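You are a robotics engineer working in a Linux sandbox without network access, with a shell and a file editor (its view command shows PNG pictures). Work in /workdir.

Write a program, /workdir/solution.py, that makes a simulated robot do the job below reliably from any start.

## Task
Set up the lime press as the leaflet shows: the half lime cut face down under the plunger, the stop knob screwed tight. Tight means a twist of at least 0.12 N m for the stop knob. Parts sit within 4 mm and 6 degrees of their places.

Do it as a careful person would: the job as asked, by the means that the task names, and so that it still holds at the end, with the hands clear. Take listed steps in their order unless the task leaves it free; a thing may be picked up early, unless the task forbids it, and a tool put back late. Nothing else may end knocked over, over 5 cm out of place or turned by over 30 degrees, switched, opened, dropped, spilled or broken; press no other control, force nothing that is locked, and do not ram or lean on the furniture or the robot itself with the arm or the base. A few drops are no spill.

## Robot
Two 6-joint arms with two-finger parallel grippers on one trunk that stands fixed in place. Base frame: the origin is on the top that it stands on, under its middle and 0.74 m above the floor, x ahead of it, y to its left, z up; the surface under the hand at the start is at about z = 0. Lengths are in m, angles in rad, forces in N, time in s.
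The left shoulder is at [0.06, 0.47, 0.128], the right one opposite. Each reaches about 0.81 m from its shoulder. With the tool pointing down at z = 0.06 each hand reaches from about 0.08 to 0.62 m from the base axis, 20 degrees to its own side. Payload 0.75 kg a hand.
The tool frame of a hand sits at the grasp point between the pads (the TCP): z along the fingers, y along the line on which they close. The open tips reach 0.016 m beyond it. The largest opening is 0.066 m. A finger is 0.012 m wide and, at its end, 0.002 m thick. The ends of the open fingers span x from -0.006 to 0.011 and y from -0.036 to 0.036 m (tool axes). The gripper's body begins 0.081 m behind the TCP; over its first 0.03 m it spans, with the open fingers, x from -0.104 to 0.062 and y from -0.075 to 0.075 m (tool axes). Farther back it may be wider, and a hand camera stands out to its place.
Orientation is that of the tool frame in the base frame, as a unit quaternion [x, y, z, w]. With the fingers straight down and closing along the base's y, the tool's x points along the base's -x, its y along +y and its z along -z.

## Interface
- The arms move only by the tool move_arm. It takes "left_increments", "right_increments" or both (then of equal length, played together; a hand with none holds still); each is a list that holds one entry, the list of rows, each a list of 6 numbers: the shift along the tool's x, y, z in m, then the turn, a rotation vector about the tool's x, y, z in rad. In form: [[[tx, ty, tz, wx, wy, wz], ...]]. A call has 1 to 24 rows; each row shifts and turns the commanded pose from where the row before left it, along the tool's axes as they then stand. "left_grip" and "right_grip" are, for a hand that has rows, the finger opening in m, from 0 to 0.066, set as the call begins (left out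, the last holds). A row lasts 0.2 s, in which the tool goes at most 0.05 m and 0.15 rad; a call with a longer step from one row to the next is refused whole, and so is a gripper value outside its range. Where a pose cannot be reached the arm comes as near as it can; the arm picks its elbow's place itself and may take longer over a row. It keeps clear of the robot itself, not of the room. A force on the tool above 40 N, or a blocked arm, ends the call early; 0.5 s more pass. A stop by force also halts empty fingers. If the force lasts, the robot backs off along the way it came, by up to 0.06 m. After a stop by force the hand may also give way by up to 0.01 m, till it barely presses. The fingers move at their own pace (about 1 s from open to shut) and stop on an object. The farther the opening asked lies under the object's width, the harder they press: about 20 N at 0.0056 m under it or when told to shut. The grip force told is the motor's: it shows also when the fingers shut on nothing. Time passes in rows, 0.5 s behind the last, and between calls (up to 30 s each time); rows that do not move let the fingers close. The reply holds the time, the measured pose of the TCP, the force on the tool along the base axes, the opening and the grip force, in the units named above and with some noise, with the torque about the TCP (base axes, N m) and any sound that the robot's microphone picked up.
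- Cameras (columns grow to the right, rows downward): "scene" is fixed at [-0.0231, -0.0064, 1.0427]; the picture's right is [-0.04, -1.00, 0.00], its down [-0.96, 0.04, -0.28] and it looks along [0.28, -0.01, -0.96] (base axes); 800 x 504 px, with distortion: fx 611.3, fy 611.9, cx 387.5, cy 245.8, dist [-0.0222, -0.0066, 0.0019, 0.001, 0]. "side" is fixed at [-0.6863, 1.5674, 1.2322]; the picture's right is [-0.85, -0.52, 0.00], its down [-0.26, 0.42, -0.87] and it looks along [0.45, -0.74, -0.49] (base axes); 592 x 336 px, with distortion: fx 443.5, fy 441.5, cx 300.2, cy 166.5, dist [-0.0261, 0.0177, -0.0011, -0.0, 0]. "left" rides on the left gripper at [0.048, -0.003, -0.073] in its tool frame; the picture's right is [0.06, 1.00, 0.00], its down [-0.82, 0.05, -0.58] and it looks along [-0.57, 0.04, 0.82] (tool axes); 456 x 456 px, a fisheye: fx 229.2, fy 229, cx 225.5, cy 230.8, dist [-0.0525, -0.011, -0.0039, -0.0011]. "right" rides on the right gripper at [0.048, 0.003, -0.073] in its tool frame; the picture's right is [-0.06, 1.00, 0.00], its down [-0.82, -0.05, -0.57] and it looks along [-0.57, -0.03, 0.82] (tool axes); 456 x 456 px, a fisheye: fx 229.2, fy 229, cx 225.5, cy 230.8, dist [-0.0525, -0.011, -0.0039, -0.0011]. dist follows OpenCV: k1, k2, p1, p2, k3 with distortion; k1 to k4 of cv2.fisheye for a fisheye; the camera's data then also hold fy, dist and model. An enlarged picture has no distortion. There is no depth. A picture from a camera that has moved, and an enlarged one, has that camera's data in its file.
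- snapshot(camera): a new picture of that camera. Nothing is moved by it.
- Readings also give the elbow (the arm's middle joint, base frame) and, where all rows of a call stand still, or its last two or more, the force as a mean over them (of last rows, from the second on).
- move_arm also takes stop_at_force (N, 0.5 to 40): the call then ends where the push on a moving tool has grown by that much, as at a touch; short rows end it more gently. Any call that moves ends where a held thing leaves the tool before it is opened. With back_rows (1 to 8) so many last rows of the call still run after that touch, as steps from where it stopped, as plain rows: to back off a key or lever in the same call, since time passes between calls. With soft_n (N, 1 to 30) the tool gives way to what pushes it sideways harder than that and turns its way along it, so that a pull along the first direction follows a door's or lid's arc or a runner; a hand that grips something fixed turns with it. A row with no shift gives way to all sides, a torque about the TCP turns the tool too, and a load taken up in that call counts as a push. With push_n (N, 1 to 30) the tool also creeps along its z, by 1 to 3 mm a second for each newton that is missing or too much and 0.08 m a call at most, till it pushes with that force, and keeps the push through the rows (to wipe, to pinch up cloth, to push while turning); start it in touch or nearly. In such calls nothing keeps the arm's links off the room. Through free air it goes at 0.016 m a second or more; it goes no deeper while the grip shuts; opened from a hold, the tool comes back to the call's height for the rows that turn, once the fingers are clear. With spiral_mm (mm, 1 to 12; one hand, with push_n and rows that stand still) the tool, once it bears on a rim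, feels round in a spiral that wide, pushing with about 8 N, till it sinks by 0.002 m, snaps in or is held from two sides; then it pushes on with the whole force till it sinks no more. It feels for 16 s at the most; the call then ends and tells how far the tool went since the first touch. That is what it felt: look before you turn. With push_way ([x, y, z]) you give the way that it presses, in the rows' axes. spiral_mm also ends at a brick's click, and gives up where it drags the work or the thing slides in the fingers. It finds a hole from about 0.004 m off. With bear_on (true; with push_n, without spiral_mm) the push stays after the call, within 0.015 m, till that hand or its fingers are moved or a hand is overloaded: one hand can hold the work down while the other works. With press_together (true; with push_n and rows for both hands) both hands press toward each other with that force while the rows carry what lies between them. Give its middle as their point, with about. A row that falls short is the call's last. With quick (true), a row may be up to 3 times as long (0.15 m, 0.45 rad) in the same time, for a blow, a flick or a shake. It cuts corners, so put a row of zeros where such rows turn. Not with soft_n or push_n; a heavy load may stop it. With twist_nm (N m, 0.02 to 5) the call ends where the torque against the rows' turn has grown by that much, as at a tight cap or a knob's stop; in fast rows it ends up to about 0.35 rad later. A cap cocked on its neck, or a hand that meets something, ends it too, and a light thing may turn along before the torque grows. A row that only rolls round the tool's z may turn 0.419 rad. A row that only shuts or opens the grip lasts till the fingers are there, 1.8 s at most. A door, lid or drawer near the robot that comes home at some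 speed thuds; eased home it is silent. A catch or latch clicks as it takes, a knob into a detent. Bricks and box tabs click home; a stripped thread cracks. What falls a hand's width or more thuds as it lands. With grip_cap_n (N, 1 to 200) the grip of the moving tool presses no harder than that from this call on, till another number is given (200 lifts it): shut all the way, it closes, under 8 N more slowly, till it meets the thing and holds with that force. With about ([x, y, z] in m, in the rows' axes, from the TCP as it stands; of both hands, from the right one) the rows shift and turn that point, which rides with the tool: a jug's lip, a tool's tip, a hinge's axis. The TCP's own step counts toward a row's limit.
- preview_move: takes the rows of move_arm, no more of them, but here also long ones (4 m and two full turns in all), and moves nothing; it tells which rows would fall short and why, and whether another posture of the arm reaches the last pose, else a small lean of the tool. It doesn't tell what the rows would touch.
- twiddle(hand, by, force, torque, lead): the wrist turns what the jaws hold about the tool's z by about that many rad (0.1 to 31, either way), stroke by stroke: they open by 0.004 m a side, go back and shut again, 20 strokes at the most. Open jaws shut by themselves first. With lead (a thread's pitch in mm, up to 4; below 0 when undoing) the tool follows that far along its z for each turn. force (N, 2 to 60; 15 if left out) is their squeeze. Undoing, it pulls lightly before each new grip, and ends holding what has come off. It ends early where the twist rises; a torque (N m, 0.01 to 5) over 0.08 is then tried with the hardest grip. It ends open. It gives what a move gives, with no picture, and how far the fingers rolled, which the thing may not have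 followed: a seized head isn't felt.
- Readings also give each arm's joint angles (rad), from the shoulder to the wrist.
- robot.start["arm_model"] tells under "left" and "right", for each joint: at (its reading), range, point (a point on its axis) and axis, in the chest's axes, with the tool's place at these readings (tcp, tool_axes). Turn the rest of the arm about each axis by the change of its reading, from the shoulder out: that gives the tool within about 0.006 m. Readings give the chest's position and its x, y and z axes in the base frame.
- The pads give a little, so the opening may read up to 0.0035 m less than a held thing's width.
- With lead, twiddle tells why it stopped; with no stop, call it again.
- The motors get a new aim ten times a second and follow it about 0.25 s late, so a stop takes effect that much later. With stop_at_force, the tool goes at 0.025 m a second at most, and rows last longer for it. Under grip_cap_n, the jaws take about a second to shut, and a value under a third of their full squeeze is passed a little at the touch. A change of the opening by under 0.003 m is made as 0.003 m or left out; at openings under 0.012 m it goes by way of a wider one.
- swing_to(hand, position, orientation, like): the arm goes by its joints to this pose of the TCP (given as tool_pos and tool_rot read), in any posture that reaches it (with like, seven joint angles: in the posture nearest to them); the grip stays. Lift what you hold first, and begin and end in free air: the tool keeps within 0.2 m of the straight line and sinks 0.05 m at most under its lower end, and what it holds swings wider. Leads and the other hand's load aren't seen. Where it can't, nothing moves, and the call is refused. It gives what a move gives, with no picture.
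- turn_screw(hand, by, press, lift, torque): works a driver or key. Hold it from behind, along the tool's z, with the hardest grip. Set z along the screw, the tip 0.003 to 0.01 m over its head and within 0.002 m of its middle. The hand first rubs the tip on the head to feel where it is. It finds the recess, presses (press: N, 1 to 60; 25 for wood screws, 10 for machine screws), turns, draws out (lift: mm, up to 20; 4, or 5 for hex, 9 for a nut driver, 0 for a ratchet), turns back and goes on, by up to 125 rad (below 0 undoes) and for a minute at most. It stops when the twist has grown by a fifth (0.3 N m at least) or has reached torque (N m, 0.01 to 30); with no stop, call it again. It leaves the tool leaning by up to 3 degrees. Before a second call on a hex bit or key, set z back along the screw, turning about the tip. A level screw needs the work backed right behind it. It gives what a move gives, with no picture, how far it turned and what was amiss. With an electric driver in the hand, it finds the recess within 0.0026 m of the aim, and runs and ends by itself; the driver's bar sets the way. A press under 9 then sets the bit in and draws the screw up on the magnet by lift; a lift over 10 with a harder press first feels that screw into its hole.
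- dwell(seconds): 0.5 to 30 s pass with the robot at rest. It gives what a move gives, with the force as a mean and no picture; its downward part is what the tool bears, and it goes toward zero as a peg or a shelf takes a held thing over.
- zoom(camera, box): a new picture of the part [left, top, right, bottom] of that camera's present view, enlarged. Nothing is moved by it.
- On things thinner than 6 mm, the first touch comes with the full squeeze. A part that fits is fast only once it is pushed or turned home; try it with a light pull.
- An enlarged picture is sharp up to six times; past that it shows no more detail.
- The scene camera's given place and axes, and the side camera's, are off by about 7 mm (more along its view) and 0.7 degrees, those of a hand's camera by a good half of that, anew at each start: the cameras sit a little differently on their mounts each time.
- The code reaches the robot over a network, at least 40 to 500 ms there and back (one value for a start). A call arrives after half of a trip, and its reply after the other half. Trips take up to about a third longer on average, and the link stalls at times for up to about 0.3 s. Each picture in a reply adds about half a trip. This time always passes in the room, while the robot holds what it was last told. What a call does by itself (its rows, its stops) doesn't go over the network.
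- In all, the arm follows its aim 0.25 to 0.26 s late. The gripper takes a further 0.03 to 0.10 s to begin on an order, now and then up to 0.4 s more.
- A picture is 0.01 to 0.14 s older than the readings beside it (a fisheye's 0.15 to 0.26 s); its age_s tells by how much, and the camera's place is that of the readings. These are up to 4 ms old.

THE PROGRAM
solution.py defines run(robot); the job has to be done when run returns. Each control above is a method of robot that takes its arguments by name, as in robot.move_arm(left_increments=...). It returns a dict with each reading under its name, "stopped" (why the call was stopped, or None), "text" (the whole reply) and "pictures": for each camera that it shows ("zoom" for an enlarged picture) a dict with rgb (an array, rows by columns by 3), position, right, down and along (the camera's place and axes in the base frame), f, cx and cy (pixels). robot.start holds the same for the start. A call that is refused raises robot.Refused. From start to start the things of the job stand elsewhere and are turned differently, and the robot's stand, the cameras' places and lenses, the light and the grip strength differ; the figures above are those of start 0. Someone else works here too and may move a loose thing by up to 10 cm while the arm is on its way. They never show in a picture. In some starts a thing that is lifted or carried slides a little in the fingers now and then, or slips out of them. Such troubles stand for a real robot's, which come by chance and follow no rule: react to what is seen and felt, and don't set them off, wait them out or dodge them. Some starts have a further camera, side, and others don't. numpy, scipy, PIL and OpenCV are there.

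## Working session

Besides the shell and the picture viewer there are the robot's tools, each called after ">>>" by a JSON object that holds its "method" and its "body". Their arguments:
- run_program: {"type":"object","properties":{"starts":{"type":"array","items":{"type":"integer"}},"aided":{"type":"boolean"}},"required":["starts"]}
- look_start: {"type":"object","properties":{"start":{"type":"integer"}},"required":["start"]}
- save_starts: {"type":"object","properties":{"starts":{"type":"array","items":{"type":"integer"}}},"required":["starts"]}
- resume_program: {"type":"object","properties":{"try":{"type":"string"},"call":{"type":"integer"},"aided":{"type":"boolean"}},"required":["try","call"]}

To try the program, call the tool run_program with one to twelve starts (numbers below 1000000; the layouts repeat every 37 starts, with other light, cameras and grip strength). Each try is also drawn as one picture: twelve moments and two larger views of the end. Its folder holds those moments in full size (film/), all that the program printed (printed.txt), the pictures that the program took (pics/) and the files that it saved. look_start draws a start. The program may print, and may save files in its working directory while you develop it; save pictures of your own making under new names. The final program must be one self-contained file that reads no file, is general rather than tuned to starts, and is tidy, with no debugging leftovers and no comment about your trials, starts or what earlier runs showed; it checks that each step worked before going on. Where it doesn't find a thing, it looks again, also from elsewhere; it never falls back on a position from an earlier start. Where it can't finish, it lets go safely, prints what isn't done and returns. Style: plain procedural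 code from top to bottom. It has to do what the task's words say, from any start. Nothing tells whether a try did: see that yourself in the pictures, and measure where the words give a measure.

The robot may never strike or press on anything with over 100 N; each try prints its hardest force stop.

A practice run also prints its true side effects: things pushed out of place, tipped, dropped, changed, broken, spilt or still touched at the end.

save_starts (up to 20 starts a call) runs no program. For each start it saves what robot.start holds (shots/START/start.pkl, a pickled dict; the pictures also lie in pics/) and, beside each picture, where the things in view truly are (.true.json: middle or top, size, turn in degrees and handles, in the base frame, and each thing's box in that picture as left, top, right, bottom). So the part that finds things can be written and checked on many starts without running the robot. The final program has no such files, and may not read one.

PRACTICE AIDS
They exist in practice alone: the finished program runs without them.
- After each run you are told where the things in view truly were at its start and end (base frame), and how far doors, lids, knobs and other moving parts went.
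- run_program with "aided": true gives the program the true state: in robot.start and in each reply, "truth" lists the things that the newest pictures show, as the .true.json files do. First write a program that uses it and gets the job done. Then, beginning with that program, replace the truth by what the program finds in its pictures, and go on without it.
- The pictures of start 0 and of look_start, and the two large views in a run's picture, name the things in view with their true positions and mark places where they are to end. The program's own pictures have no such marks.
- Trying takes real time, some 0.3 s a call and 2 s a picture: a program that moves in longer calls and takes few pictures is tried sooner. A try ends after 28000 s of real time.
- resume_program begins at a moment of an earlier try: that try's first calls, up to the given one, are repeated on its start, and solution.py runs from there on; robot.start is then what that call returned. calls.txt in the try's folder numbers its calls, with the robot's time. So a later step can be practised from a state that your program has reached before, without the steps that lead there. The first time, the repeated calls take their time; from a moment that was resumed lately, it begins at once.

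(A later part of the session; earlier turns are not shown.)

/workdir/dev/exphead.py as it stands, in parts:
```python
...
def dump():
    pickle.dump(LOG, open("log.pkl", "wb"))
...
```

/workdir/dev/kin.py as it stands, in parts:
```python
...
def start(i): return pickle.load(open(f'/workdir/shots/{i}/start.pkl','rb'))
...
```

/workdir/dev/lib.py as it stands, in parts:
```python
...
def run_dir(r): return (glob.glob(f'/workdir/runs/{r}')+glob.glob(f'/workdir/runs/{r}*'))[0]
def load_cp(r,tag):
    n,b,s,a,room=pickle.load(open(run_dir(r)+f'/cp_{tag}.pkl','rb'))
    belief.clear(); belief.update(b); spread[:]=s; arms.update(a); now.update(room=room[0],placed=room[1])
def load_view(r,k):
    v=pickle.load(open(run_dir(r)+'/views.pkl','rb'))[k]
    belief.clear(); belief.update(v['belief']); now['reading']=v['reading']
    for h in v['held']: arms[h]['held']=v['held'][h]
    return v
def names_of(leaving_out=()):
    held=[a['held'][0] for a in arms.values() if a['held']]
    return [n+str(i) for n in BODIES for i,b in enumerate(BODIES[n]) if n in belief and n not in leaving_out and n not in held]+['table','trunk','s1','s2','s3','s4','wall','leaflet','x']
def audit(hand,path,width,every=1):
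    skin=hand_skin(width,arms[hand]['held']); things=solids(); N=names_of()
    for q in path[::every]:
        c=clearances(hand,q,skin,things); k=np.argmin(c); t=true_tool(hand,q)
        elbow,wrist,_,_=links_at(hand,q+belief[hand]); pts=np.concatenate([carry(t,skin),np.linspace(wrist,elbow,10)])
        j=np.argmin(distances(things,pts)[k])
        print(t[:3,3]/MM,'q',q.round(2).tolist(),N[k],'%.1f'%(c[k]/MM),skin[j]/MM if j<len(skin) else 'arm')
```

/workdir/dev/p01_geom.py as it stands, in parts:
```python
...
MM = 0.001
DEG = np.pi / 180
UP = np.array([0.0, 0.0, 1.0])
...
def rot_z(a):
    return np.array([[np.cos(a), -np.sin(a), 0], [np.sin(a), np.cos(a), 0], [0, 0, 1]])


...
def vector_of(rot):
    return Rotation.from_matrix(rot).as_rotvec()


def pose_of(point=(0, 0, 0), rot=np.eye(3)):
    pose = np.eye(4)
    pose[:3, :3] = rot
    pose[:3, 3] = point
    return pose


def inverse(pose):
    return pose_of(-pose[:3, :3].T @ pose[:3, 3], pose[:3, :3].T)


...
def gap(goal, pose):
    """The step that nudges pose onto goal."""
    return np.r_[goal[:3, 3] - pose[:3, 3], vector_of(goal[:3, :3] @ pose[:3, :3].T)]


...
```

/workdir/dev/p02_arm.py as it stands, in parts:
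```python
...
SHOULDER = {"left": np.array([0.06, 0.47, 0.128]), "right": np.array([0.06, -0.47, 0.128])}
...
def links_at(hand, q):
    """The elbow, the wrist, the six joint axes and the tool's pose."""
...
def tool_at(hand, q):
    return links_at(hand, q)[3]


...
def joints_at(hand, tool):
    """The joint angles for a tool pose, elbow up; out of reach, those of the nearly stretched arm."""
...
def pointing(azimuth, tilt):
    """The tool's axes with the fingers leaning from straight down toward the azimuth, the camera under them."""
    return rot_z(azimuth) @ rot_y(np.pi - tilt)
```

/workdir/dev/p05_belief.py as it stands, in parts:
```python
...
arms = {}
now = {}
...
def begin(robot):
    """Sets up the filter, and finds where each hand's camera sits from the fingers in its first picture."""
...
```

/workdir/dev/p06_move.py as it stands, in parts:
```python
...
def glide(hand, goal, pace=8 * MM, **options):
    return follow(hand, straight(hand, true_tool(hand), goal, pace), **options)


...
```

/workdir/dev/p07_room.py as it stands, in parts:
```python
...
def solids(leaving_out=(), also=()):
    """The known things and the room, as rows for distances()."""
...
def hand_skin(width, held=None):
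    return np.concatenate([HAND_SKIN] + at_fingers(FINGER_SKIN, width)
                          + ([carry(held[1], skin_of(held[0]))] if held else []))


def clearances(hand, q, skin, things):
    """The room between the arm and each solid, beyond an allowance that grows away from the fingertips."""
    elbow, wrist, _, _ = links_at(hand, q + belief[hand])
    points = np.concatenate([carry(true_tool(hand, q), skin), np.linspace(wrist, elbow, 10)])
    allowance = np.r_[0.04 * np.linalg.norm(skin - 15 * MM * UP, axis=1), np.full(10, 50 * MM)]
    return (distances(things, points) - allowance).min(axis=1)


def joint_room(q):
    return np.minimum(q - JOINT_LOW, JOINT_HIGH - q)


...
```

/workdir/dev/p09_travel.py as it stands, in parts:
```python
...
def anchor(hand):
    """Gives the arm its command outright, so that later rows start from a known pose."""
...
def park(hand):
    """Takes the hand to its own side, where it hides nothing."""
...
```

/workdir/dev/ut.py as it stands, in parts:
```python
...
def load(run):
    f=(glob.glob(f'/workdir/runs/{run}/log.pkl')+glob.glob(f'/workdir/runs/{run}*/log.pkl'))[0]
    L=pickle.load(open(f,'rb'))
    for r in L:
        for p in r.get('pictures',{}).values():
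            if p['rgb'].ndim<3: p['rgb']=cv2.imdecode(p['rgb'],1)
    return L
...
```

```bash
cd /workdir/dev && cat x_debug.py lib.py plan0.py L build.py resume.py show.py kin.py; ls; ls /workdir /workdir/runs 2>/dev/null | head -60
```

```text
import pickle, time as _time, traceback
np.set_printoptions(precision=1, suppress=True, linewidth=200)
DBG = {"n": 0, "truth": {}, "log": [], "views": [], "depth": 0}
def say(*a):
    DBG["log"].append("%6.1f " % now["reading"]["time"] + " ".join(str(x) for x in a))
def _truth(name):
    t = DBG["truth"].get(name)
    return None if t is None else np.array(t["centre"])
class Spy:
    def __init__(self, robot):
        self.robot, self.start, self.Refused = robot, robot.start, robot.Refused
    def __getattr__(self, call):
        def go(**kw):
            DBG["n"] += 1
            try:
                r = getattr(self.robot, call)(**kw)
            except self.Refused as e:
                say("REFUSED", call, e); raise
            for t in r.get("truth") or []: DBG["truth"][t["name"].split()[-1]] = t
            if r.get("stopped"): say("STOPPED", call, r["stopped"])
            if call in ("twiddle",) or "sound" in r: say("TEXT", call, {k: v for k, v in r.items() if k not in now["reading"] or k == "sound"}, r["text"][:300])
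            return r
        return go
_fit = fit
def fit(views, shape, expected, doubt, tries=0):
    pose, share, info = _fit(views, shape, expected, doubt, tries)
    name = next((n for n, s in SHAPES.items() if s is shape), "other")
    v = views[0]
    if "camera" in v:
        g = gap(pose, expected); k = len(DBG["views"])
        tr = _truth(name); extra = ""
        if tr is not None:
            t = DBG["truth"][name]
            extra = "| vs truth %s tilt %.1f/%.1f" % ((carry(pose, [0, 0, t["size"][2] / 2]) - tr) / MM, angle_between(pose[:3, 2], UP) / DEG, t["tilt"])
        px = trace(v, shape, pose)[0]
        say("#%d c%d fit %s %s share %.2f n %d step %s %s" % (k, DBG["n"], v["camera"], name, share, len(px), g[:3] / MM, g[3:] / DEG), extra)
        if "png" not in v: v["png"] = cv2.imencode(".png", v["rgb"])[1]; v["mask"] = cv2.imencode(".png", v["open"])[1]
        DBG["views"].append(dict({a: b for a, b in v.items() if a not in ("tones", "open", "rgb", "blockers")}, name=name, expected=expected, doubt=doubt,
            found=pose, share=share, px=px, tries=tries, belief={n: b.copy() for n, b in belief.items()}, truth=dict(DBG["truth"]),
            held={h: a.get("held") for h, a in arms.items()}, tool={h: true_tool(h) for h in arms}, reading={a: b for a, b in now["reading"].items() if a not in ("pictures", "truth")}))
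    return pose, share, info
_send = send
def send(hand, commands, **options):
    rec = dict(hand=hand, c0=arms[hand]["command"].copy(), q0=joints(hand), commands=np.array(commands), trim=arms[hand]["trim"].copy(), options=options, held=arms[hand]["held"] and arms[hand]["held"][0], n=DBG["n"])
    r = _send(hand, commands, **options)
    rec.update(q1=joints(hand), raw=now["reading"][hand + "_joint angles"], rot=now["reading"][hand + "_tool_rot"], pos=now["reading"][hand + "_tool_pos"], W=np.r_[now["reading"][hand + "_force"], now["reading"][hand + "_ft_torque"]], ok=r, aim=DBG.pop("aim", None))
    DBG.setdefault("moves", []).append(rec)
    return r
_follow = follow
def follow(hand, path, touching=False, **options):
    DBG["aim"] = (np.array(path), touching)
    return _follow(hand, path, touching, **options)
def _wrap(fname):
    f = globals()[fname]
    def g(*a, **k):
        t0 = _time.process_time(); r = f(*a, **k)
        words = [x for x in a if isinstance(x, str)]
        extra = ""
        if fname in ("settle", "glide", "travel"):
            m = gap(a[1], true_tool(a[0])); extra = "miss %s %s at %s F %s" % (m[:3] / MM, m[3:] / DEG, true_tool(a[0])[:3, 3] / MM, now["reading"][a[0] + "_force"])
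        if fname == "set_fingers": extra = "%.1f -> %.1f F %.1f" % (a[1] / MM, opening(a[0]) / MM, now["reading"][a[0] + "_gripper_force"])
        if fname == "best_grip": extra = "cost %.2f tilt %.0f az %.0f" % (r[0], angle_between(r[1][:3, 2], -UP) / DEG, heading((belief[a[1]] @ r[1])[:3, 1]) / DEG - 90)
        if fname == "look_at_held" and r:
            G = inverse(arms[a[1]]["held"][1]); extra = "tip in part %s tilt %.1f roll %.1f" % (carry(G, [0, 0, 0.015]) / MM, angle_between(G[:3, 2], -UP) / DEG, np.arcsin(G[2, 1]) / DEG)
        if fname == "calibrate": extra = "offsets %s" % (belief[a[0]] / DEG)
        if fname == "is_seated": extra = "miss %s tilt %.1f" % ((belief[a[0]][:3, 3] - seat_of(a[0])[:3, 3]) / MM, angle_between(belief[a[0]][:3, 2], UP) / DEG)
        if fname in ("wring", "twist"): extra = "%.3f q5 %.2f lag %.3f tool %s" % (r, joints(a[0])[5], arms[a[0]]["command"][5] - joints(a[0])[5], true_tool(a[0])[:3, 3] / MM)
        if fname == "screwing_plan": extra = "%s %.0f" % (r[0], r[1] / DEG)
        if fname == "grip_knob": extra = "bottom %.1f base %s %.1f" % (belief["knob"][2, 3] / MM, belief["base"][:2, 3] / MM, heading(belief["base"][:3, 0]) / DEG)
        say("c%d" % DBG["n"], fname, *words, r if isinstance(r, (bool, np.bool_)) else "", extra, "(%.0fs)" % (_time.process_time() - t0) if _time.process_time() - t0 > 3 else "")
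        return r
    globals()[fname] = g
for _f in "settle glide travel set_fingers best_grip look_at_held calibrate is_seated pick bring find face_threaded_post set_in_place take_stock start_on_thread see_in_place grip_knob wring twist screwing_plan put_back tighten".split():
    if _f in globals(): _wrap(_f)
_job = globals().get("job") or run
def run(robot):
    try:
        _job(Spy(robot))
    except Exception:
        print(traceback.format_exc()[-400:]); say(traceback.format_exc())
    open("debug.txt", "w").write("\n".join(DBG["log"]) + "\n")
    pickle.dump(DBG["views"], open("views.pkl", "wb")); pickle.dump(DBG.get("moves"), open("moves.pkl", "wb"))
def checkpoint(tag):
    pickle.dump((DBG["n"] + DBG.get("base", 0), belief, spread, arms, (now["room"], now["placed"])), open("cp_%s.pkl" % tag, "wb"))
    say("CHECKPOINT", tag, DBG["n"] + DBG.get("base", 0))
def restore(robot, blob):
    import base64
    n, b, s, a, room = pickle.loads(base64.b64decode(blob))
    belief.update(b); spread[:] = s; arms.update(a); DBG["base"] = n
    now.update(robot=robot, reading=robot.start if "time" in robot.start else robot.dwell(seconds=0.5), room=room[0], placed=room[1])
import glob
exec(''.join(open(p).read() for p in sorted(glob.glob('/workdir/dev/p[0-9]*_*.py'))))
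from ut import *
np.set_printoptions(precision=1,suppress=True,linewidth=220)
def run_dir(r): return (glob.glob(f'/workdir/runs/{r}')+glob.glob(f'/workdir/runs/{r}*'))[0]
def load_cp(r,tag):
    n,b,s,a,room=pickle.load(open(run_dir(r)+f'/cp_{tag}.pkl','rb'))
    belief.clear(); belief.update(b); spread[:]=s; arms.update(a); now.update(room=room[0],placed=room[1])
def load_view(r,k):
    v=pickle.load(open(run_dir(r)+'/views.pkl','rb'))[k]
    belief.clear(); belief.update(v['belief']); now['reading']=v['reading']
    for h in v['held']: arms[h]['held']=v['held'][h]
    return v
def names_of(leaving_out=()):
    held=[a['held'][0] for a in arms.values() if a['held']]
    return [n+str(i) for n in BODIES for i,b in enumerate(BODIES[n]) if n in belief and n not in leaving_out and n not in held]+['table','trunk','s1','s2','s3','s4','wall','leaflet','x']
def audit(hand,path,width,every=1):
    skin=hand_skin(width,arms[hand]['held']); things=solids(); N=names_of()
    for q in path[::every]:
        c=clearances(hand,q,skin,things); k=np.argmin(c); t=true_tool(hand,q)
        elbow,wrist,_,_=links_at(hand,q+belief[hand]); pts=np.concatenate([carry(t,skin),np.linspace(wrist,elbow,10)])
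        j=np.argmin(distances(things,pts)[k])
        print(t[:3,3]/MM,'q',q.round(2).tolist(),N[k],'%.1f'%(c[k]/MM),skin[j]/MM if j<len(skin) else 'arm')
from ut import *
import time,sys
for f in sorted(glob.glob('/workdir/dev/p[0-9]*_*.py')): exec(open(f).read())
from kin import truth
def setup(i):
    T=truth(i); belief.clear(); now.update(room=[])
    for h in SHOULDER: belief[h]=np.zeros(6); belief[h+' slack']=np.zeros(6); arms[h]={'held':None}
    for n in BODIES:
        t=T[n]; belief[n]=pose_of(np.array(t['centre'])-[0,0,t['size'][2]/2],rot_z(np.radians(t['yaw'])))
        if t['tilt']>1: belief[n][2,3]=0.01
    l=T.get('leaflet') or {'centre':list(belief['board'][:2,3]+[0.23,0.3])}; now['room']=[(pose_of(l['centre'][:2]+[0]),(0,97,210,0,265)),(pose_of((0.3,belief['board'][1,3]-0.36-0.1,0)),(0,1000,100,0,1000))]
GH={'glass':42,'collar':9,'strainer':10,'lime':4.5,'bar':44,'knob':11}
W={'glass':52,'collar':58,'strainer':58,'lime':45,'bar':40,'knob':28}
SEAT={'glass':16.5,'collar':69.5,'strainer':84.3,'lime':100,'bar':122.5}
RISE={'glass':20,'collar':20,'strainer':20,'lime':20,'bar':70}
def grip(name,az,tilt):
    rot=pointing(az,tilt); return pose_of(GH[name]*MM*UP-rot@[0.007*np.sin(tilt),0,0.015],rot)
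if __name__=='__main__':
  for i in range(37):
    setup(i); out=''
    for n in ('glass','lime','bar'):
        skin=hand_skin(min(66,W[n]+10)*MM); things=solids(list(GH))
        for h in ('right','left'):
            best=(1e9,)
            for tilt in range(0,56,5):
                for az in range(0,360,6):
                    t=belief['base']@pose_of(SEAT[n]*MM*UP)@grip(n,az*DEG,tilt*DEG)
                    c=awkwardness(h,[t,shifted(t,RISE[n]*MM*UP)],skin,things)
                    if c<best[0]: best=(c,tilt,az)
            out+=' | %s %s %5.1f t%2d a%3d'%(n[0],h[0],min(best[0],999),best[1],best[2])
    print(i,out,flush=True)
#!/bin/bash
# L run [from_time to_time [all]]
f=$(ls -d /workdir/runs/$1 /workdir/runs/$1* 2>/dev/null | head -1)/debug.txt
if [ -z "$2" ]; then grep -E "STOPPED|REFUSED|TEXT|CHECKPOINT|False|is_seated.*True|screwing_plan|wring|Error" $f | grep -vE " settle |is_seated.*False.*miss \[ *-?[0-9]{2,}" | sed -e 's/(the readings are.*//; s/; the commanded.*//; s/ right / /' | cut -c1-130
else awk -v a=$2 -v b=$3 '$1+0>=a && $1+0<=b' $f | { if [ -z "$4" ]; then grep -vE " glide | twist | fit right board"; else grep -E "$4"; fi; } | sed -e 's/(the readings are.*//; s/; the commanded.*//; s/ right / /; s/  */ /g; s/\[ /[/g' | cut -c1-170; fi
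import sys,glob
parts=sorted(glob.glob('/workdir/dev/p[0-9]*_*.py'))
src=''.join(open(p).read() for p in parts)
for extra in sys.argv[1:]: src+='\n\n'+open(extra).read()
open('/workdir/solution.py','w').write(src)
print(len(src.split('\n')),'lines')
"""resume.py RUN TAG BODY.py : builds a solution that restores a checkpoint and runs BODY's later(robot)"""
import sys,glob,base64,pickle,os
f=(glob.glob(f'/workdir/runs/{sys.argv[1]}/cp_{sys.argv[2]}.pkl')+glob.glob(f'/workdir/runs/{sys.argv[1]}*/cp_{sys.argv[2]}.pkl'))[0]
raw=open(f,'rb').read()
open('/tmp/r.py','w').write(open(sys.argv[3]).read()+'\ndef job(robot):\n    restore(robot, %r)\n    later(robot)\n'%base64.b64encode(raw))
os.system('python3 /workdir/dev/build.py /tmp/r.py /workdir/dev/x_debug.py'); print('try',f.split('/')[-2],'call',pickle.loads(raw)[0])
import sys
from ut import *
def views(run): return pickle.load(open((glob.glob(f'/workdir/runs/{run}/views.pkl')+glob.glob(f'/workdir/runs/{run}*/views.pkl'))[0],'rb'))
def tile(v,size=380,crop=True):
    im=cv2.imdecode(v['png'],1); px=v['px']
    if crop and len(px):
        c=(px.min(0)+px.max(0))/2; h=max(np.ptp(px,axis=0).max()*0.7,40)
    else: c=np.array(im.shape[1::-1])/2; h=max(im.shape)/2
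    s=size/(2*h); M=np.array([[s,0,size/2-s*c[0]],[0,s,size/2-s*c[1]]])
    out=cv2.warpAffine(im,M,(size,size),flags=cv2.INTER_CUBIC)
    for p in px: cv2.circle(out,tuple(np.round((M@[*p,1])*8).astype(int)),6,(255,0,0),-1,cv2.LINE_AA,3)
    return out
if __name__=='__main__':
    ims=[];lab=[]; crop='-f' not in sys.argv
    for a in sys.argv[1:]:
        if a=='-f': continue
        if '_' in a: V=views(a); continue
        v=V[int(a)]; ims.append(tile(v,crop=crop)); lab.append('#%s %s %.2f'%(a,v['name'],v['share']))
    sheet(ims,4,'a',lab)
import numpy as np, pickle, json, glob
from scipy.spatial.transform import Rotation as Rot
def truth(i):
    T={}
    for f in glob.glob(f'/workdir/shots/{i}/pics/*.true.json'):
        for t in json.load(open(f))['things']: T[t['name'].split()[-1]]=t
    return T
def start(i): return pickle.load(open(f'/workdir/shots/{i}/start.pkl','rb'))
def fk_model(m,q):
    R=np.eye(3); t=np.zeros(3)
    for j in range(7):
        a=np.array(m['axis'][j]); p=np.array(m['point'][j])
        Rj=Rot.from_rotvec(a*(q[j]-m['at'][j])).as_matrix()
        t=t+R@(p-Rj@p); R=R@Rj
    return R@np.array(m['tcp'])+t+[0,0,0.128], R@np.array(m['tool_axes']).T
if __name__=='__main__':
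    np.set_printoptions(precision=4,suppress=True,linewidth=200)
    for i in (0,11,5):
        s=start(i)
        for h in ('left','right'):
            m=s['arm_model'][h]
            p,R=fk_model(m,np.zeros(7)); print(h,p,R.ravel())
            P=np.array(m['point']); print([np.linalg.norm(P[b]-P[a]).round(4) for a,b in ((1,3),(3,5),(5,6))], np.linalg.norm(P[5]-m['tcp']))
            for j in (0,1,3,4,5,6):
                q=np.zeros(7); q[j]=0.01
                if i==0: print('   ',j,Rot.from_matrix(fk_model(m,q)[1]@R.T).as_rotvec()/0.01)
    for i in range(37):
        T=truth(i); b=np.array(T['base']['centre'][:2]); a=np.radians(T['base']['yaw']); u=np.array([np.cos(a),np.sin(a)])
        L=np.array([.06,.47]); Rr=np.array([.06,-.47])
        def rel(S):
            d=b-S; ang=(np.degrees(np.arctan2(d[1],d[0]))-T['base']['yaw'])%180-90
            return f"{np.linalg.norm(d):.3f} +{np.linalg.norm(d+.065*u):.3f} -{np.linalg.norm(d-.065*u):.3f} off{ang:4.0f}"
        print(i,'R',rel(Rr),'| L',rel(L),'| left start',start(i)['left_tool_pos'][1]<0.3,'| parts from R',*[f"{np.linalg.norm(np.array(T[k]['centre'][:2])-Rr):.2f}" for k in 'glass collar strainer lime bar knob'.split()])
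D.pkl
L
ba.py
build.py
col.py
col2.py
exphead.py
fing.pkl
fing.py
fing2.py
herr.pkl
herr.py
herr2.py
k1.py
kin.py
lag.py
lag2.py
lag3.py
lib.py
off.py
p01_geom.py
p02_arm.py
p03_fit.py
p04_shapes.py
p05_belief.py
p06_move.py
p07_room.py
p08_see.py
p09_travel.py
p10_survey.py
p11_handle.py
p12_knob.py
p13_run.py
plan0.py
resume.py
s1.py
scale.py
shapes0.py
show.py
t1.py
t2.py
t3.py
ut.py
vt.py
x_data.py
x_debug.py
x_run.py
y.py
yk.py
/workdir:
dev
pics
runs
shots
solution.py
start0

/workdir/runs:
003_start11
004_start11
005_start11
006_start11
007_start11
008_start11
009_start11
010_start6
011_start13
011_start24
011_start4
012_start13
012_start24
012_start4
013_start0
013_start1
013_start10
013_start11
013_start2
013_start3
013_start4
013_start5
013_start6
013_start7
013_start8
013_start9
014_start0
015_start0
015_start4
016_start4
017_start4
018_start4
019_start4
020_start1
020_start2
020_start22
020_start3
021_start4
022_start4
023_start4
024_start4
025_start4
026_start1
026_start2
026_start3
026_start30
```

View /workdir/start0/pics/000_scene.png

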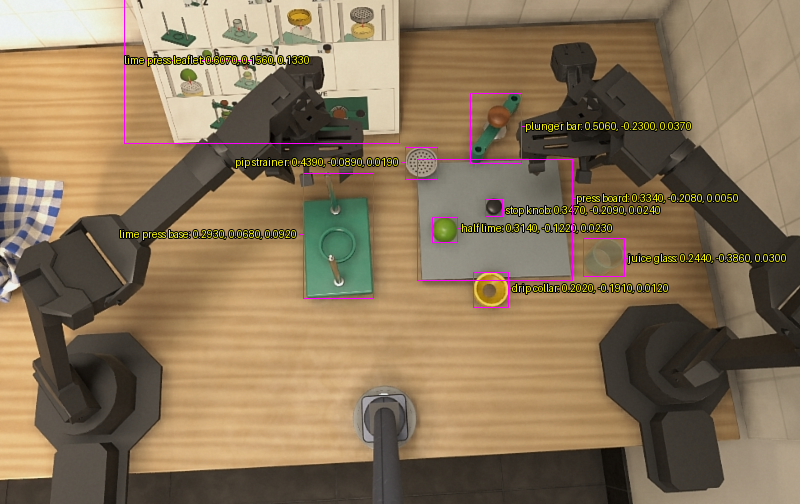

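```bash
cd /workdir/dev && cat ut.py; ls /workdir/runs/026_start1; ./L 026_start1 | head -50; cat > t4.py <<'E'
from lib import *
np.set_printoptions(precision=0,suppress=True,linewidth=220)
M=pickle.load(open(run_dir('026_start1')+'/moves.pkl','rb'))
for m in M:
    if m['hand']!='right' or m['n']>75: continue
    c=m['commands'] if len(m['commands']) else m['c0'][None]
    print(m['n'],len(c),'minq2 %.2f'%c[:,2].min(),'q',(m['q1']*100),'lag',(c[-1]-m['q1'])*1000,'trim',m['trim']*1000,m['ok'], 'toolgap',gap(tool_at('right',c[-1]),tool_at('right',m['q1']))*1000)
E
python3 t4.py
```

```text
import pickle, cv2, numpy as np, glob
np.set_printoptions(precision=4, suppress=True, linewidth=200)
def load(run):
    f=(glob.glob(f'/workdir/runs/{run}/log.pkl')+glob.glob(f'/workdir/runs/{run}*/log.pkl'))[0]
    L=pickle.load(open(f,'rb'))
    for r in L:
        for p in r.get('pictures',{}).values():
            if p['rgb'].ndim<3: p['rgb']=cv2.imdecode(p['rgb'],1)
    return L
def pics(L):
    return {r['tag']:dict(list(r['pictures'].values())[0],rec=r) for r in L if r.get('pictures') and r['tag']!='start'}
def sheet(ims,cols,name='a',labels=None,scale=1):
    ims=[cv2.resize(i,None,fx=scale,fy=scale,interpolation=cv2.INTER_AREA if scale<1 else cv2.INTER_CUBIC) if scale!=1 else i for i in ims]
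    h=max(i.shape[0] for i in ims); w=max(i.shape[1] for i in ims)
    rows=-(-len(ims)//cols); out=np.zeros((rows*h,cols*w,3),np.uint8)
    for k,i in enumerate(ims):
        y,x=k//cols*h,k%cols*w; out[y:y+i.shape[0],x:x+i.shape[1]]=i[...,::-1]
        if labels: cv2.putText(out,str(labels[k]),(x+3,y+14),0,0.5,(255,0,255),1)
    cv2.imwrite(f'/workdir/pics/{name}.png',out)
def scatter(x,y,col,title='',size=(300,260)):
    im=np.full((size[1],size[0],3),255,np.uint8); x=np.asarray(x,float); y=np.asarray(y,float)
    x0,x1=min(x.min(),0),max(x.max(),0); y0,y1=min(y.min(),0),max(y.max(),0)
    X=lambda v:int(35+(v-x0)/(x1-x0+1e-9)*(size[0]-45)); Y=lambda v:int(size[1]-20-(v-y0)/(y1-y0+1e-9)*(size[1]-45))
    cv2.line(im,(X(x0),Y(0)),(X(x1),Y(0)),(180,180,180)); cv2.line(im,(X(0),Y(y0)),(X(0),Y(y1)),(180,180,180))
    for a,b,c in zip(x,y,col): cv2.circle(im,(X(a),Y(b)),2,(255,0,0) if c else (0,0,255),-1)
    for t,p in ((title,(60,12)),('%.1f'%y1,(0,Y(y1)+4)),('%.1f'%y0,(0,Y(y0))),('%.1f'%x0,(30,size[1]-4)),('%.1f'%x1,(size[0]-35,size[1]-4))): cv2.putText(im,t,p,0,0.4,(0,0,0))
    return im
calls.txt
cp_collar.pkl
cp_glass.pkl
cp_lime.pkl
cp_strainer.pkl
debug.txt
film
film.png
moves.pkl
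pics
printed.txt
solution.py
views.pkl
  44.9 CHECKPOINT glass 26
  62.6 c32 pick glass False  (3s)
  62.6 c32 set_in_place glass False  (3s)
 151.2 c74 is_seated glass True miss [-0.4 -0.7 -0.3] tilt 0.4 
 151.2 CHECKPOINT collar 74
 217.5 c105 is_seated collar True miss [0.2 0.1 0. ] tilt 0.2 
 217.5 CHECKPOINT strainer 105
 259.6 c121 pick strainer False  (4s)
 259.6 c121 set_in_place strainer False  (4s)
 339.7 c156 is_seated strainer True miss [0.2 1.2 0.1] tilt 0.7 
 339.7 CHECKPOINT lime 156
 339.7 c156 is_seated lime False miss [   1.2 -214.   -88.7] tilt 0.0 
 379.9 c177 set_in_place lime False  (6s)
 396.5 c185 is_seated lime False miss [   0.4 -216.1  -88.7] tilt 0.0 
 434.8 c205 set_in_place lime False  (5s)
 450.5 c213 is_seated lime False miss [   0.3 -216.3  -88.7] tilt 0.0 
 488.9 c233 set_in_place lime False  (6s)
 504.4 c241 is_seated lime False miss [  -0.4 -214.1  -88.7] tilt 0.0 
 545.2 c262 set_in_place lime False  (5s)
 560.6 c270 is_seated lime False miss [   0.  -213.3  -88.7] tilt 0.0 
 598.8 c290 set_in_place lime False  (5s)
 614.3 c298 is_seated lime False miss [   0.6 -215.1  -88.7] tilt 0.0 
 651.8 c318 set_in_place lime False  (5s)
 667.3 c326 is_seated lime False miss [   1.6 -213.2  -88.7] tilt 0.0 
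 705.7 c346 set_in_place lime False  (5s)
4 3 minq2 1.46 q [ 23. -10. 147.   0. 177.  23.] lag [  1.   8. -10.  -1.   6.  -0.] trim [0. 0. 0. 0. 0. 0.] True toolgap [ 1.  0.  1. -1.  3.  1.]
5 5 minq2 1.44 q [ 15. -40. 145.   2. 188. -11.] lag [ -3.  -2. -10.   3.   1.   1.] trim [0. 5. 2. 0. 1. 0.] True toolgap [ -0.  -0.   4.   5. -11.  -3.]
15 22 minq2 1.17 q [115.  16. 119.   1. 154.  -1.] lag [  2.   1. -24.  -2.   3.   4.] trim [ 0.  9.  4.  1. -2.  3.] True toolgap [ 1.  3.  8. 18. -9. -2.]
17 24 minq2 1.19 q [  77.   33.  133.   50.  127. -125.] lag [ -2.  -0. -12.   8.   3.   3.] trim [-1.  3. -6. -0.  4.  2.] True toolgap [ 1.  2.  5. 12.  1. -5.]
20 35 minq2 1.33 q [130.   2. 173. -23.  89.  51.] lag [  2. -24.  -6.  -3.  -1.   7.] trim [  1.   1. -10.   4.   6.   5.] True toolgap [-1. -0. 13. 31. -8. -3.]
26 3 minq2 1.73 q [130.   2. 173. -23.  89.  52.] lag [  2. -22.  -8.  -0.   1.   5.] trim [-1. -2. -7.  1.  4.  5.] True toolgap [-1.  0. 13. 30. -6. -3.]
27 43 minq2 1.74 q [ 74. -24. 226. -41. 165. 252.] lag [ 0. -7. -6. -4.  6.  4.] trim [-1. -2. -7.  1.  4.  5.] True toolgap [  1.  -0.   3.   1. -11.  -3.]
30 5 minq2 2.27 q [ 74. -11. 235. -41. 145. 259.] lag [-3.  4. -5. -5.  2.  1.] trim [ 2.  5. -6. -2.  2.  2.] True toolgap [ 2. -0.  1. -4. -3. -2.]
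32 57 minq2 1.06 q [105.  34. 108.  10. 147. -36.] lag [  2.  -4. -17.   6.  -2.  -2.] trim [ 0.  5. -5. -3.  5. -0.] True toolgap [-1.  3.  8. 23. -6.  5.]
36 24 minq2 1.09 q [ 13. -40. 146.   5. 186. -12.] lag [ -6. -11.  -2.   1.  -1.  -1.] trim [-1. -1. -4.  2.  2.  0.] True toolgap [ -2.  -1.   3.   3. -14.  -4.]
41 3 minq2 1.46 q [ 13. -40. 146.   5. 186. -12.] lag [ -6. -10.  -4.   1.  -1.  -1.] trim [-2.  1. -3.  3. -3. -2.] True toolgap [ -2.  -1.   4.   3. -14.  -4.]
42 49 minq2 1.48 q [ 38. -30. 233. -32. 170. 264.] lag [-0. -3. -2. -5.  0.  3.] trim [-2.  1. -3.  3. -3. -2.] True toolgap [ 1. -1.  1. -4. -7.  0.]
46 5 minq2 2.35 q [ 37. -17. 242. -32. 150. 270.] lag [-9. -1.  1. -7. -3.  4.] trim [-3. -2. -2. -1.  2. -1.] True toolgap [ 1. -2.  0. -5. -6. -8.]
48 6 minq2 2.43 q [ 37.  -8. 246. -33. 138. 274.] lag [-5. -6.  5. -5. -2.  2.] trim [-6. -1.  0. -5.  1.  1.] True toolgap [-0. -2.  0. -2. -6. -3.]
49 3 minq2 2.47 q [ 37.  -8. 246. -33. 138. 274.] lag [  2.   8.  11.  -2. -21.  10.] trim [-6. -5.  3. -5.  2.  0.] True toolgap [-1. -0. -5. -0. -4.  1.]
50 5 minq2 2.47 q [ 37.  -9. 246. -33. 139. 274.] lag [  7.  25.  16.  -6. -41.  17.] trim [ -1.   8.   9.  -4. -11.   7.] True toolgap [-0.  0. -9. -2. -5.  7.]
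51 5 minq2 2.48 q [ 37.  -9. 246. -33. 139. 274.] lag [ 11.  36.  23.  -6. -50.  24.] trim [  3.  20.  16.  -4. -20.  14.] True toolgap [ -2.   0. -13.  -6.   2.   8.]
52 3 minq2 2.49 q [ 36.  -9. 246. -33. 139. 274.] lag [ 12.  37.  23.  -6. -54.  25.] trim [  7.  20.  20.  -4. -20.  20.] True toolgap [ -2.   0. -13.  -5.  -0.   9.]
53 3 minq2 2.49 q [ 36.  -9. 246. -33. 139. 274.] lag [ 12.  38.  23.  -6. -54.  25.] trim [  7.  20.  20.  -4. -20.  20.] True toolgap [ -2.   0. -13.  -6.   1.   9.]
54 7 minq2 2.42 q [ 37. -20. 240. -32. 155. 269.] lag [ 11.  23.  21.  -2. -44.  19.] trim [  7.  20.  20.  -4. -20.  20.] True toolgap [ -0.   1. -11.  -2.  -5.   9.]
56 61 minq2 0.57 q [137.  77.  96. -69. 134. 153.] lag [  7.   5.  38.  -9. -35.  30.] trim [  8.  20.  20.  -4. -20.  20.] True toolgap [ -4.   1. -14.   2.  -2.   8.]
60 6 minq2 1.01 q [137.  75. 101. -70. 131. 155.] lag [  6.   4.  34. -11. -37.  36.] trim [  8.  10.  20.  -6. -20.  20.] True toolgap [ -3.   1. -12.  12.  -4.   3.]
61 5 minq2 1.04 q [137.  74. 102. -70. 130. 156.] lag [ 11.   8.  32.  -9. -33.  31.] trim [  8.  10.  20.  -9. -20.  20.] True toolgap [ -6.   2. -14.   4.  -1.  10.]
63 5 minq2 1.04 q [137.  74. 102. -70. 130. 155.] lag [  7.   9.  26. -10. -25.  32.] trim [  8.  10.  20.  -9. -20.  20.] True toolgap [ -3.   1. -12.   3.  -3.   1.]
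64 5 minq2 1.02 q [137.  74. 102. -70. 130. 155.] lag [ 12.   9.  26.  -6. -29.  33.] trim [  8.  10.  20.  -9. -20.  20.] True toolgap [ -6.   2. -13.   7.   0.   6.]
66 5 minq2 1.02 q [137.  74. 102. -70. 131. 155.] lag [ 13.   9.  32. -10. -34.  37.] trim [  8.  10.  20.  -8. -20.  20.] True toolgap [ -7.   3. -14.   8.  -3.   8.]
67 5 minq2 1.04 q [137.  74. 102. -70. 130. 156.] lag [ 14.   9.  23. -10. -24.  28.] trim [  9.  10.  20.  -8. -20.  20.] True toolgap [ -7.   3. -11.   3.  -4.  10.]
69 4 minq2 1.05 q [137.  75. 103. -71. 129. 157.] lag [ 12.  10.  29.  -6. -31.  31.] trim [ 10.  10.  20.  -8. -20.  20.] True toolgap [ -7.   2. -14.   5.   2.   9.]
70 4 minq2 1.06 q [137.  75. 105. -71. 128. 158.] lag [  5.  10.  23.  -3. -29.  27.] trim [ 10.  10.  20.  -8. -20.  20.] True toolgap [ -3.   1. -13.   6.   4.   3.]
71 3 minq2 1.07 q [137.  75. 105. -71. 128. 158.] lag [  5.  10.  23.  -3. -29.  27.] trim [ 10.  10.  20.  -8. -20.  20.] True toolgap [ -4.   1. -13.   6.   4.   3.]
72 8 minq2 0.99 q [137.  73.  95. -70. 136. 150.] lag [  6. -28.  32.   1. -33.  30.] trim [ 10.  10.  20.  -8. -20.  20.] True toolgap [-4.  2.  6. 41. -1.  5.]
74 3 minq2 0.99 q [137.  73.  95. -70. 136. 151.] lag [  6. -23.  33.   0. -33.  28.] trim [ 10.   4.  20.  -1. -20.  20.] True toolgap [-4.  2.  3. 34. -0.  6.]
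75 3 minq2 0.99 q [137.  73.  95. -70. 136. 150.] lag [  6. -22.  32.   0. -32.  30.] trim [ 10.   4.  20.  -1. -20.  20.] True toolgap [-4.  2.  3. 34. -0.  4.]
```

```bash
cd /workdir/dev && sed -n 44,58p /workdir/runs/026_start1/calls.txt | cut -c1-400; ./L 026_start1 44 130 . | grep -v "fit right board" | head -60
```

```text
44 99.1 s move_arm
45 100.0 s move_arm
46 100.1 s snapshot
47 103.6 s move_arm
48 103.7 s snapshot
49 105.9 s move_arm
50 107.3 s move_arm
51 108.5 s move_arm
52 109.3 s move_arm
53 111.7 s move_arm
54 113.0 s move_arm
55 115.2 s move_arm
56 115.3 s snapshot
57 122.1 s move_arm
58 127.5 s move_arm
 44.9 c22 travel True miss [1.3 -1.4 0.4] [-0.1 -0.3 0. ] at [214.9 -40.9 198.1] F [1.7, 8.5, 2.1] 
 44.9 #14 c23 fit board share 0.86 n 45 step [0.2 -1.6 0.5] [-0.2 -0. -0.3] | vs truth [-8.5 1.4 0.5] tilt 0.2/0.0
 44.9 #15 c23 fit base share 0.72 n 414 step [2.6 -0.1 -1.4] [-0.3 -0.2 0.1] | vs truth [-6.9 4.3 -2. ] tilt 0.3/0.0
 44.9 c23 calibrate True offsets [1.2 0.4 -0.7 -1.1 1.2 0.8] (4s)
 44.9 #16 c24 fit base share 0.72 n 414 step [0.1 0.2 -0.4] [-0. 0. 0.1] | vs truth [-8.8 6.6 -0.9] tilt 0.0/0.0
 44.9 #17 c25 fit other share 0.78 n 67 step [-0.7 0.6 1. ] [-0. -0.1 -0. ] 
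 44.9 #18 c25 fit other share 0.55 n 60 step [-0.7 0.6 0.3] [-0. -0.1 -0. ] 
 44.9 #19 c26 fit other share 0.48 n 68 step [-0.1 0.3 0.6] [0. -0. -0.] 
 44.9 #20 c26 fit other share 0.83 n 59 step [-0.2 0.2 0.4] [-0. -0. -0.] 
 44.9 c26 face_threaded_post 
 44.9 CHECKPOINT glass 26
 44.9 c26 is_seated glass False miss [-57.3 -486.7 -17.5] tilt 0.1 
 47.7 c27 set_fingers 71.6 -> 66.0 F 0.1 
 47.7 c27 best_grip glass cost 1.55 tilt 40 az -96 
 59.0 c29 travel True miss [-0.4 0.5 -1.7] [-0.4 0.5 0.5] at [234.9 -416.3 150.1] F [5.5, 3.9, -0.4] 
 59.0 #21 c30 fit board share 0.14 n 52 step [-0.3 0.1 0.3] [0. 0. -0.] | vs truth [-9.2 5.9 0.3] tilt 0.0/0.0
 59.0 #22 c30 fit glass share 0.93 n 169 step [4.5 -0.9 -0. ] [-0.2 0.3 0.1] | vs truth [-3.4 2.1 -0. ] tilt 0.4/0.0
 59.0 c30 best_grip glass cost 1.46 tilt 40 az -96 
 62.6 c31 travel True miss [-0.4 -1.1 0.6] [-0.2 0.2 0. ] at [239.3 -415.8 92.7] F [0.0, 1.4, 3.0] 
 62.6 #23 c32 fit board share 0.08 n 38 step [-0.5 -0. -0.2] [0. 0. -0.] | vs truth [-8.5 5.4 -0.2] tilt 0.0/0.0
 62.6 #24 c32 fit glass share 0.26 n 250 step [-2.4 -3.5 1. ] [0.1 -0.1 0. ] | vs truth [27.8 61.4 1. ] tilt 0.1/0.0
 62.6 c32 pick glass False (3s)
 62.6 c32 set_in_place glass False (3s)
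 77.0 c35 travel True miss [-0.9 -0.5 3.7] [0.7 0.1 -0.1] at [285.8 -22.7 243.1] F [-5.2, -9.7, -5.3] 
 77.0 #25 c36 fit base share 0.80 n 345 step [-0.1 1.4 -0.8] [0.2 -0.2 0.2] | vs truth [-8.5 7.1 -1.3] tilt 0.3/0.0
 83.9 c38 travel True miss [2.2 0.2 -0.5] [-0.1 -0.1 0.1] at [297.8 -430.2 380.5] F [5.1, 1.5, 4.7] 
 84.8 #26 c41 fit scene glass share 0.92 n 440 step [-1.1 -0.3 1.6] [-0.2 -0.2 -0. ] | vs truth [-7.3 1.8 1.6] tilt 0.3/0.0
 84.8 c41 find True 
 84.8 c41 take_stock glass True 
 84.8 c41 is_seated glass False miss [-89.8 -551. -17.5] tilt 0.1 
 87.3 c42 set_fingers 71.6 -> 66.0 F 0.0 
 87.3 c42 best_grip glass cost 1.86 tilt 40 az -126 
 100.0 c45 travel True miss [-0.9 -1.8 1.6] [-0.5 0. -0.2] at [205.4 -479.6 146.8] F [1.5, -0.3, 2.5] 
 100.0 #27 c46 fit board share 0.11 n 55 step [-1.5 0.2 -0.4] [0. 0.1 -0. ] | vs truth [-10.1 5.1 -0.4] tilt 0.1/0.0
 100.0 #28 c46 fit glass share 0.94 n 174 step [3.9 0.4 -0. ] [0. 0.4 0.1] | vs truth [-2.9 1.9 -0. ] tilt 0.4/0.0
 100.0 c46 best_grip glass cost 1.67 tilt 40 az -126 
 103.6 c47 travel True miss [-0.5 -1.3 -0.4] [-0.3 0. -0.1] at [209. -480.2 93.7] F [-0.1, 0.8, 3.1] 
 103.6 #29 c48 fit board share 0.10 n 46 step [0.2 -0.9 -0.3] [-0. 0. -0.1] | vs truth [-7.9 3.8 -0.3] tilt 0.0/0.0
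 103.6 #30 c48 fit glass share 0.89 n 252 step [0.4 0.3 0. ] [0.1 0.3 -0. ] | vs truth [-2.6 1.8 0. ] tilt 0.3/0.0
 103.6 c48 settle True miss [0.2 -1.1 -0.4] [-0.2 0.2 -0.1] at [208.9 -480.3 93.7] F [-0.1, 0.8, 3.1] 
 105.9 c49 glide True miss [-1.6 0.4 0.1] [0.1 0. 0.2] at [210.6 -481.8 64.2] F [1.3, 0.4, 3.4] 
 107.3 c50 glide True miss [-0.7 0.8 -4.7] [0.1 0.1 0.2] at [209.8 -482.1 63.1] F [2.4, 0.9, 0.6] 
 109.3 c52 settle False miss [0.4 1.1 -6. ] [0.2 -0.1 0.3] at [208.7 -482.5 64.3] F [4.4, -0.4, -3.1] 
 113.0 c54 set_fingers 0.0 -> 51.0 F 8.6 
 115.2 c55 glide True miss [-0.9 -0.2 -7.6] [0.1 0.4 0.4] at [209.6 -482.2 106.9] F [0.3, 0.3, -6.3] 
 115.2 #31 c56 fit glass share 0.82 n 247 step [0.1 0.6 -0.5] [0.1 -0. 0. ] | vs truth [-3.1 1.2 0. ] tilt 0.4/1.0
 115.2 c56 look_at_held True tip in part [-2.8 -4.2 53.4] tilt 40.3 roll 0.1 
 115.2 c56 pick glass True (3s)
```

```bash
cd /workdir/dev && cat > t4.py <<'E'
from lib import *
load_cp('026_start1','glass')
v=load_view('026_start1',30)
M=pickle.load(open(run_dir('026_start1')+'/moves.pkl','rb'))
for m in M:
    if m['n'] in (48,49,50):
        print(m['n']); audit('right',list(m['commands'][-1:])+[m['q1']],0.066)
        skin=hand_skin(0.066); c=clearances('right',m['q1'],skin,solids()); print(dict(zip(names_of(),(c/MM).round(0).tolist())))
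        print(links_at('right',m['q1'])[:2])
E
python3 t4.py
cat > y.py <<'E'
def job(robot):
    print(robot.start.get("text"))
    r = robot.preview_move(right_increments=[[[0,0,0.004,0,0,0]]*8]); print(r["text"]); print({k:v for k,v in r.items() if k not in ("text","pictures","truth")})
    r = robot.move_arm(right_increments=[[[-0.0025,0,0.003,0,0,0]]*3]); print(r["text"]); print(list(r))
    r = robot.snapshot(camera="scene")
    now["reading"] = r
E
python3 build.py y.py x_debug.py
```

```text
48
[ 210.3 -483.5   64.5] q [0.36, -0.09, 2.46, -0.33, 1.38, 2.75] glass0 3.0 [  6. -33.  16.]
[ 210.8 -481.7   64.2] q [0.37, -0.08, 2.46, -0.33, 1.38, 2.74] glass0 3.7 [  4. -33.  16.]
{'base0': 335.0, 'base1': 378.0, 'base2': 291.0, 'base3': 421.0, 'board0': 89.0, 'glass0': 4.0, 'collar0': 98.0, 'strainer0': 107.0, 'lime0': 205.0, 'bar0': 209.0, 'bar1': 228.0, 'knob0': 136.0, 'table': 47.0, 'trunk': 337.0, 's1': 710.0, 's2': 723.0, 's3': 23.0, 's4': 35.0, 'wall': 102.0, 'leaflet': 255.0}
(array([ 0.1, -0.5,  0.4]), array([ 0.3, -0.4,  0.2]))
49
[ 208.9 -482.2   58.5] q [0.37, -0.08, 2.47, -0.33, 1.36, 2.75] glass0 4.8 [  6. -33.  16.]
[ 209.9 -482.    63.1] q [0.37, -0.08, 2.46, -0.33, 1.38, 2.74] glass0 4.2 [  4. -33.  16.]
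{'base0': 334.0, 'base1': 377.0, 'base2': 291.0, 'base3': 421.0, 'board0': 88.0, 'glass0': 4.0, 'collar0': 98.0, 'strainer0': 107.0, 'lime0': 205.0, 'bar0': 209.0, 'bar1': 228.0, 'knob0': 137.0, 'table': 46.0, 'trunk': 336.0, 's1': 710.0, 's2': 723.0, 's3': 21.0, 's4': 34.0, 'wall': 101.0, 'leaflet': 256.0}
(array([ 0.1, -0.5,  0.4]), array([ 0.3, -0.4,  0.2]))
50
[ 208.5 -482.2   54.9] q [0.37, -0.06, 2.48, -0.34, 1.34, 2.76] glass0 5.1 [  6. -33.  16.]
[ 208.9 -482.4   64.3] q [0.37, -0.09, 2.46, -0.33, 1.39, 2.74] glass0 4.9 [  6. -33.  16.]
{'base0': 335.0, 'base1': 378.0, 'base2': 291.0, 'base3': 421.0, 'board0': 89.0, 'glass0': 5.0, 'collar0': 99.0, 'strainer0': 108.0, 'lime0': 205.0, 'bar0': 210.0, 'bar1': 228.0, 'knob0': 137.0, 'table': 47.0, 'trunk': 336.0, 's1': 710.0, 's2': 723.0, 's3': 22.0, 's4': 33.0, 'wall': 101.0, 'leaflet': 257.0}
(array([ 0.1, -0.5,  0.4]), array([ 0.3, -0.4,  0.2]))
1557 lines
```

>>> {"method": "resume_program", "body": {"try": "026_start1", "call": 49, "aided": true}}

```text
start 1: the program ran to its end; ended at 107 s after 3 calls; force stops 0; side effects: none; picture: runs/027_start1/film.png
truly, at the start (base frame, m): lime press base middle [0.3, 0.058, 0.092], turned 89.0 degrees; juice glass middle [0.242, -0.425, 0.03], turned -120.0 degrees; drip collar middle [0.388, -0.363, 0.017], turned -159.0 degrees; pip strainer middle [0.217, -0.274, 0.019], turned -7.0 degrees; half lime middle [0.299, -0.155, 0.023], turned -85.0 degrees; plunger bar middle [0.42, -0.141, 0.042], turned 67.0 degrees; stop knob middle [0.334, -0.261, 0.024], turned 85.0 degrees; press board middle [0.326, -0.215, 0.005], turned -95.0 degrees; lime press leaflet middle [0.602, 0.094, 0.133], turned -92.0 degrees
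truly, at the end (base frame, m): lime press base middle [0.3, 0.058, 0.092], turned 89.0 degrees; juice glass middle [0.208, -0.488, 0.03], turned -118.0 degrees; drip collar middle [0.388, -0.363, 0.017], turned -159.0 degrees; pip strainer middle [0.217, -0.274, 0.019], turned -7.0 degrees; half lime middle [0.299, -0.155, 0.023], turned -85.0 degrees; plunger bar middle [0.42, -0.141, 0.042], turned 67.0 degrees; stop knob middle [0.334, -0.261, 0.024], turned 85.0 degrees; press board middle [0.326, -0.215, 0.005], turned -95.0 degrees
1, -1.6, -0.1]
left_ft_torque: [0.0, 0.0, 0.02]
left_gripper_width: 0.066
left_gripper_force: 0.1
left_joint angles: [0.138, -0.393, 0.0, 1.442, 0.028, 1.881, -0.113]
left_elbow: [0.001, 0.478, 0.428]
right_tool_pos: [0.2083, -0.4813, 0.0604]
right_tool_rot: [0.843, 0.422, -0.302, 0.14]
right_force: [0.2, 0.8, 2.9]
right_ft_torque: [-0.04, 0.2, -0.11]
right_gripper_width: 0.066
right_gripper_force: 0.1
right_joint angles: [0.365, -0.084, 0.0, 2.457, -0.33, 1.384, 2.744]
right_elbow: [0.0921, -0.4581, 0.4319]
right joints allow a turn about the tool's z of: [0.175, -0.175]
chest position: [-0.0001, -0.0002, 0.128]
chest axes: [[1.0, 0.0, 0.0], [0.0, 1.0, 0.0], [0.0, 0.0, 1.0]]
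right hand would fall short: row 1, 2, 3, 4, 5, 6, 7, 8 (row 1: the arm would meet the robot's body; short by 0.003 m and 0.0 rad; no clear posture reaches the last pose from here)
{'stopped': None, 'right hand would fall short': "row 1, 2, 3, 4, 5, 6, 7, 8 (row 1: the arm would meet the robot's body; short by 0.003 m and 0.0 rad; no clear posture reaches the last pose from here)"}
time: 107.0
left_tool_pos: [0.2994, 0.431, 0.3821]
left_tool_rot: [0.13, 0.986, -0.015, 0.105]
left_force: [-0.3, 0.0, 0.9]
left_ft_torque: [-0.03, -0.01, 0.01]
left_gripper_width: 0.066
left_gripper_force: 0.0
left_joint angles: [0.138, -0.393, 0.0, 1.442, 0.028, 1.881, -0.113]
left_elbow: [0.001, 0.478, 0.428]
right_tool_pos: [0.2079, -0.482, 0.0599]
right_tool_rot: [0.843, 0.422, -0.303, 0.139]
right_force: [1.6, 1.8, 2.6]
right_ft_torque: [-0.02, 0.18, -0.11]
right_gripper_width: 0.066
right_gripper_force: 0.0
right_joint angles: [0.363, -0.082, 0.0, 2.461, -0.33, 1.382, 2.744]
right_elbow: [0.0921, -0.4581, 0.4319]
right hand out of reach, approached as far as the arm can: row 2 (row 2: the arm would meet the robot's body; short by 0.004 m and 0.0 rad)
right joints allow a turn about the tool's z of: [0.175, -0.175]
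chest position: [-0.0001, -0.0002, 0.128]
chest axes: [[1.0, 0.0, 0.0], [0.0, 1.0, 0.0], [0.0, 0.0, 1.0]]
['stopped', 'text', 'time', 'left_tool_pos', 'left_tool_rot', 'left_force', 'left_ft_torque', 'left_gripper_width', 'left_gripper_force', 'left_joint angles', 'left_elbow', 'right_tool_pos', 'right_tool_rot', 'right_force', 'right_ft_torque', 'right_gripper_width', 'right_gripper_force', 'right_joint angles', 'right_elbow', 'right hand out of reach, approached as far as the arm can', "right joints allow a turn about the tool's z of", 'chest position', 'chest axes', 'truth', 'pictures']
```

```bash
cd /workdir/dev && cat > y.py <<'E'
def job(robot):
    begin(robot)
    for hand in SHOULDER: park(hand)
    glide("right", pose_of((0.32,-0.3,0.27), pointing(0.5,0.1)), 25*MM); anchor("right")
    rng=np.random.default_rng(0); out=[]; hand="right"
    c0=arms[hand]["command"]
    while len(out)<500:
        trunk=len(out)%5>=3
        rot=pointing(rng.uniform(-np.pi,np.pi), rng.uniform(0,50)*DEG)
        z=rng.choice([rng.uniform(0.02,0.08),rng.uniform(0.02,0.3)])
        b=rng.uniform(-70,20)*DEG if trunk else rng.uniform(-30,90)*DEG
        o=np.zeros(3) if trunk else SHOULDER[hand]*[1,1,0]
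        poses=[pose_of(o+rot_z(b)[:,0]*r+z*UP,rot) for r in np.linspace(0.3,0.06,17)]
        Q=np.array([joints_at(hand,p) for p in poses])
        good=np.cumprod(joint_room(Q).min(axis=1)>0).sum()
        if good<9 or np.abs(np.diff(Q[:good],axis=0)).max()>0.4: continue
        path=[tool_at(hand,q) for q in np.linspace(c0,Q[0],8)]+poses[1:good]
        steps=[inverse(a)@b for a,b in zip(path,path[1:])]
        rows=[np.r_[s[:3,3],vector_of(s[:3,:3])].tolist() for s in steps]
        r=robot.preview_move(right_increments=[rows])
        out.append((trunk,np.array(path[1:]),r["text"]))
    pickle.dump(out,open("probe.pkl","wb"))
E
python3 build.py y.py x_debug.py
```

```text
1573 lines
```

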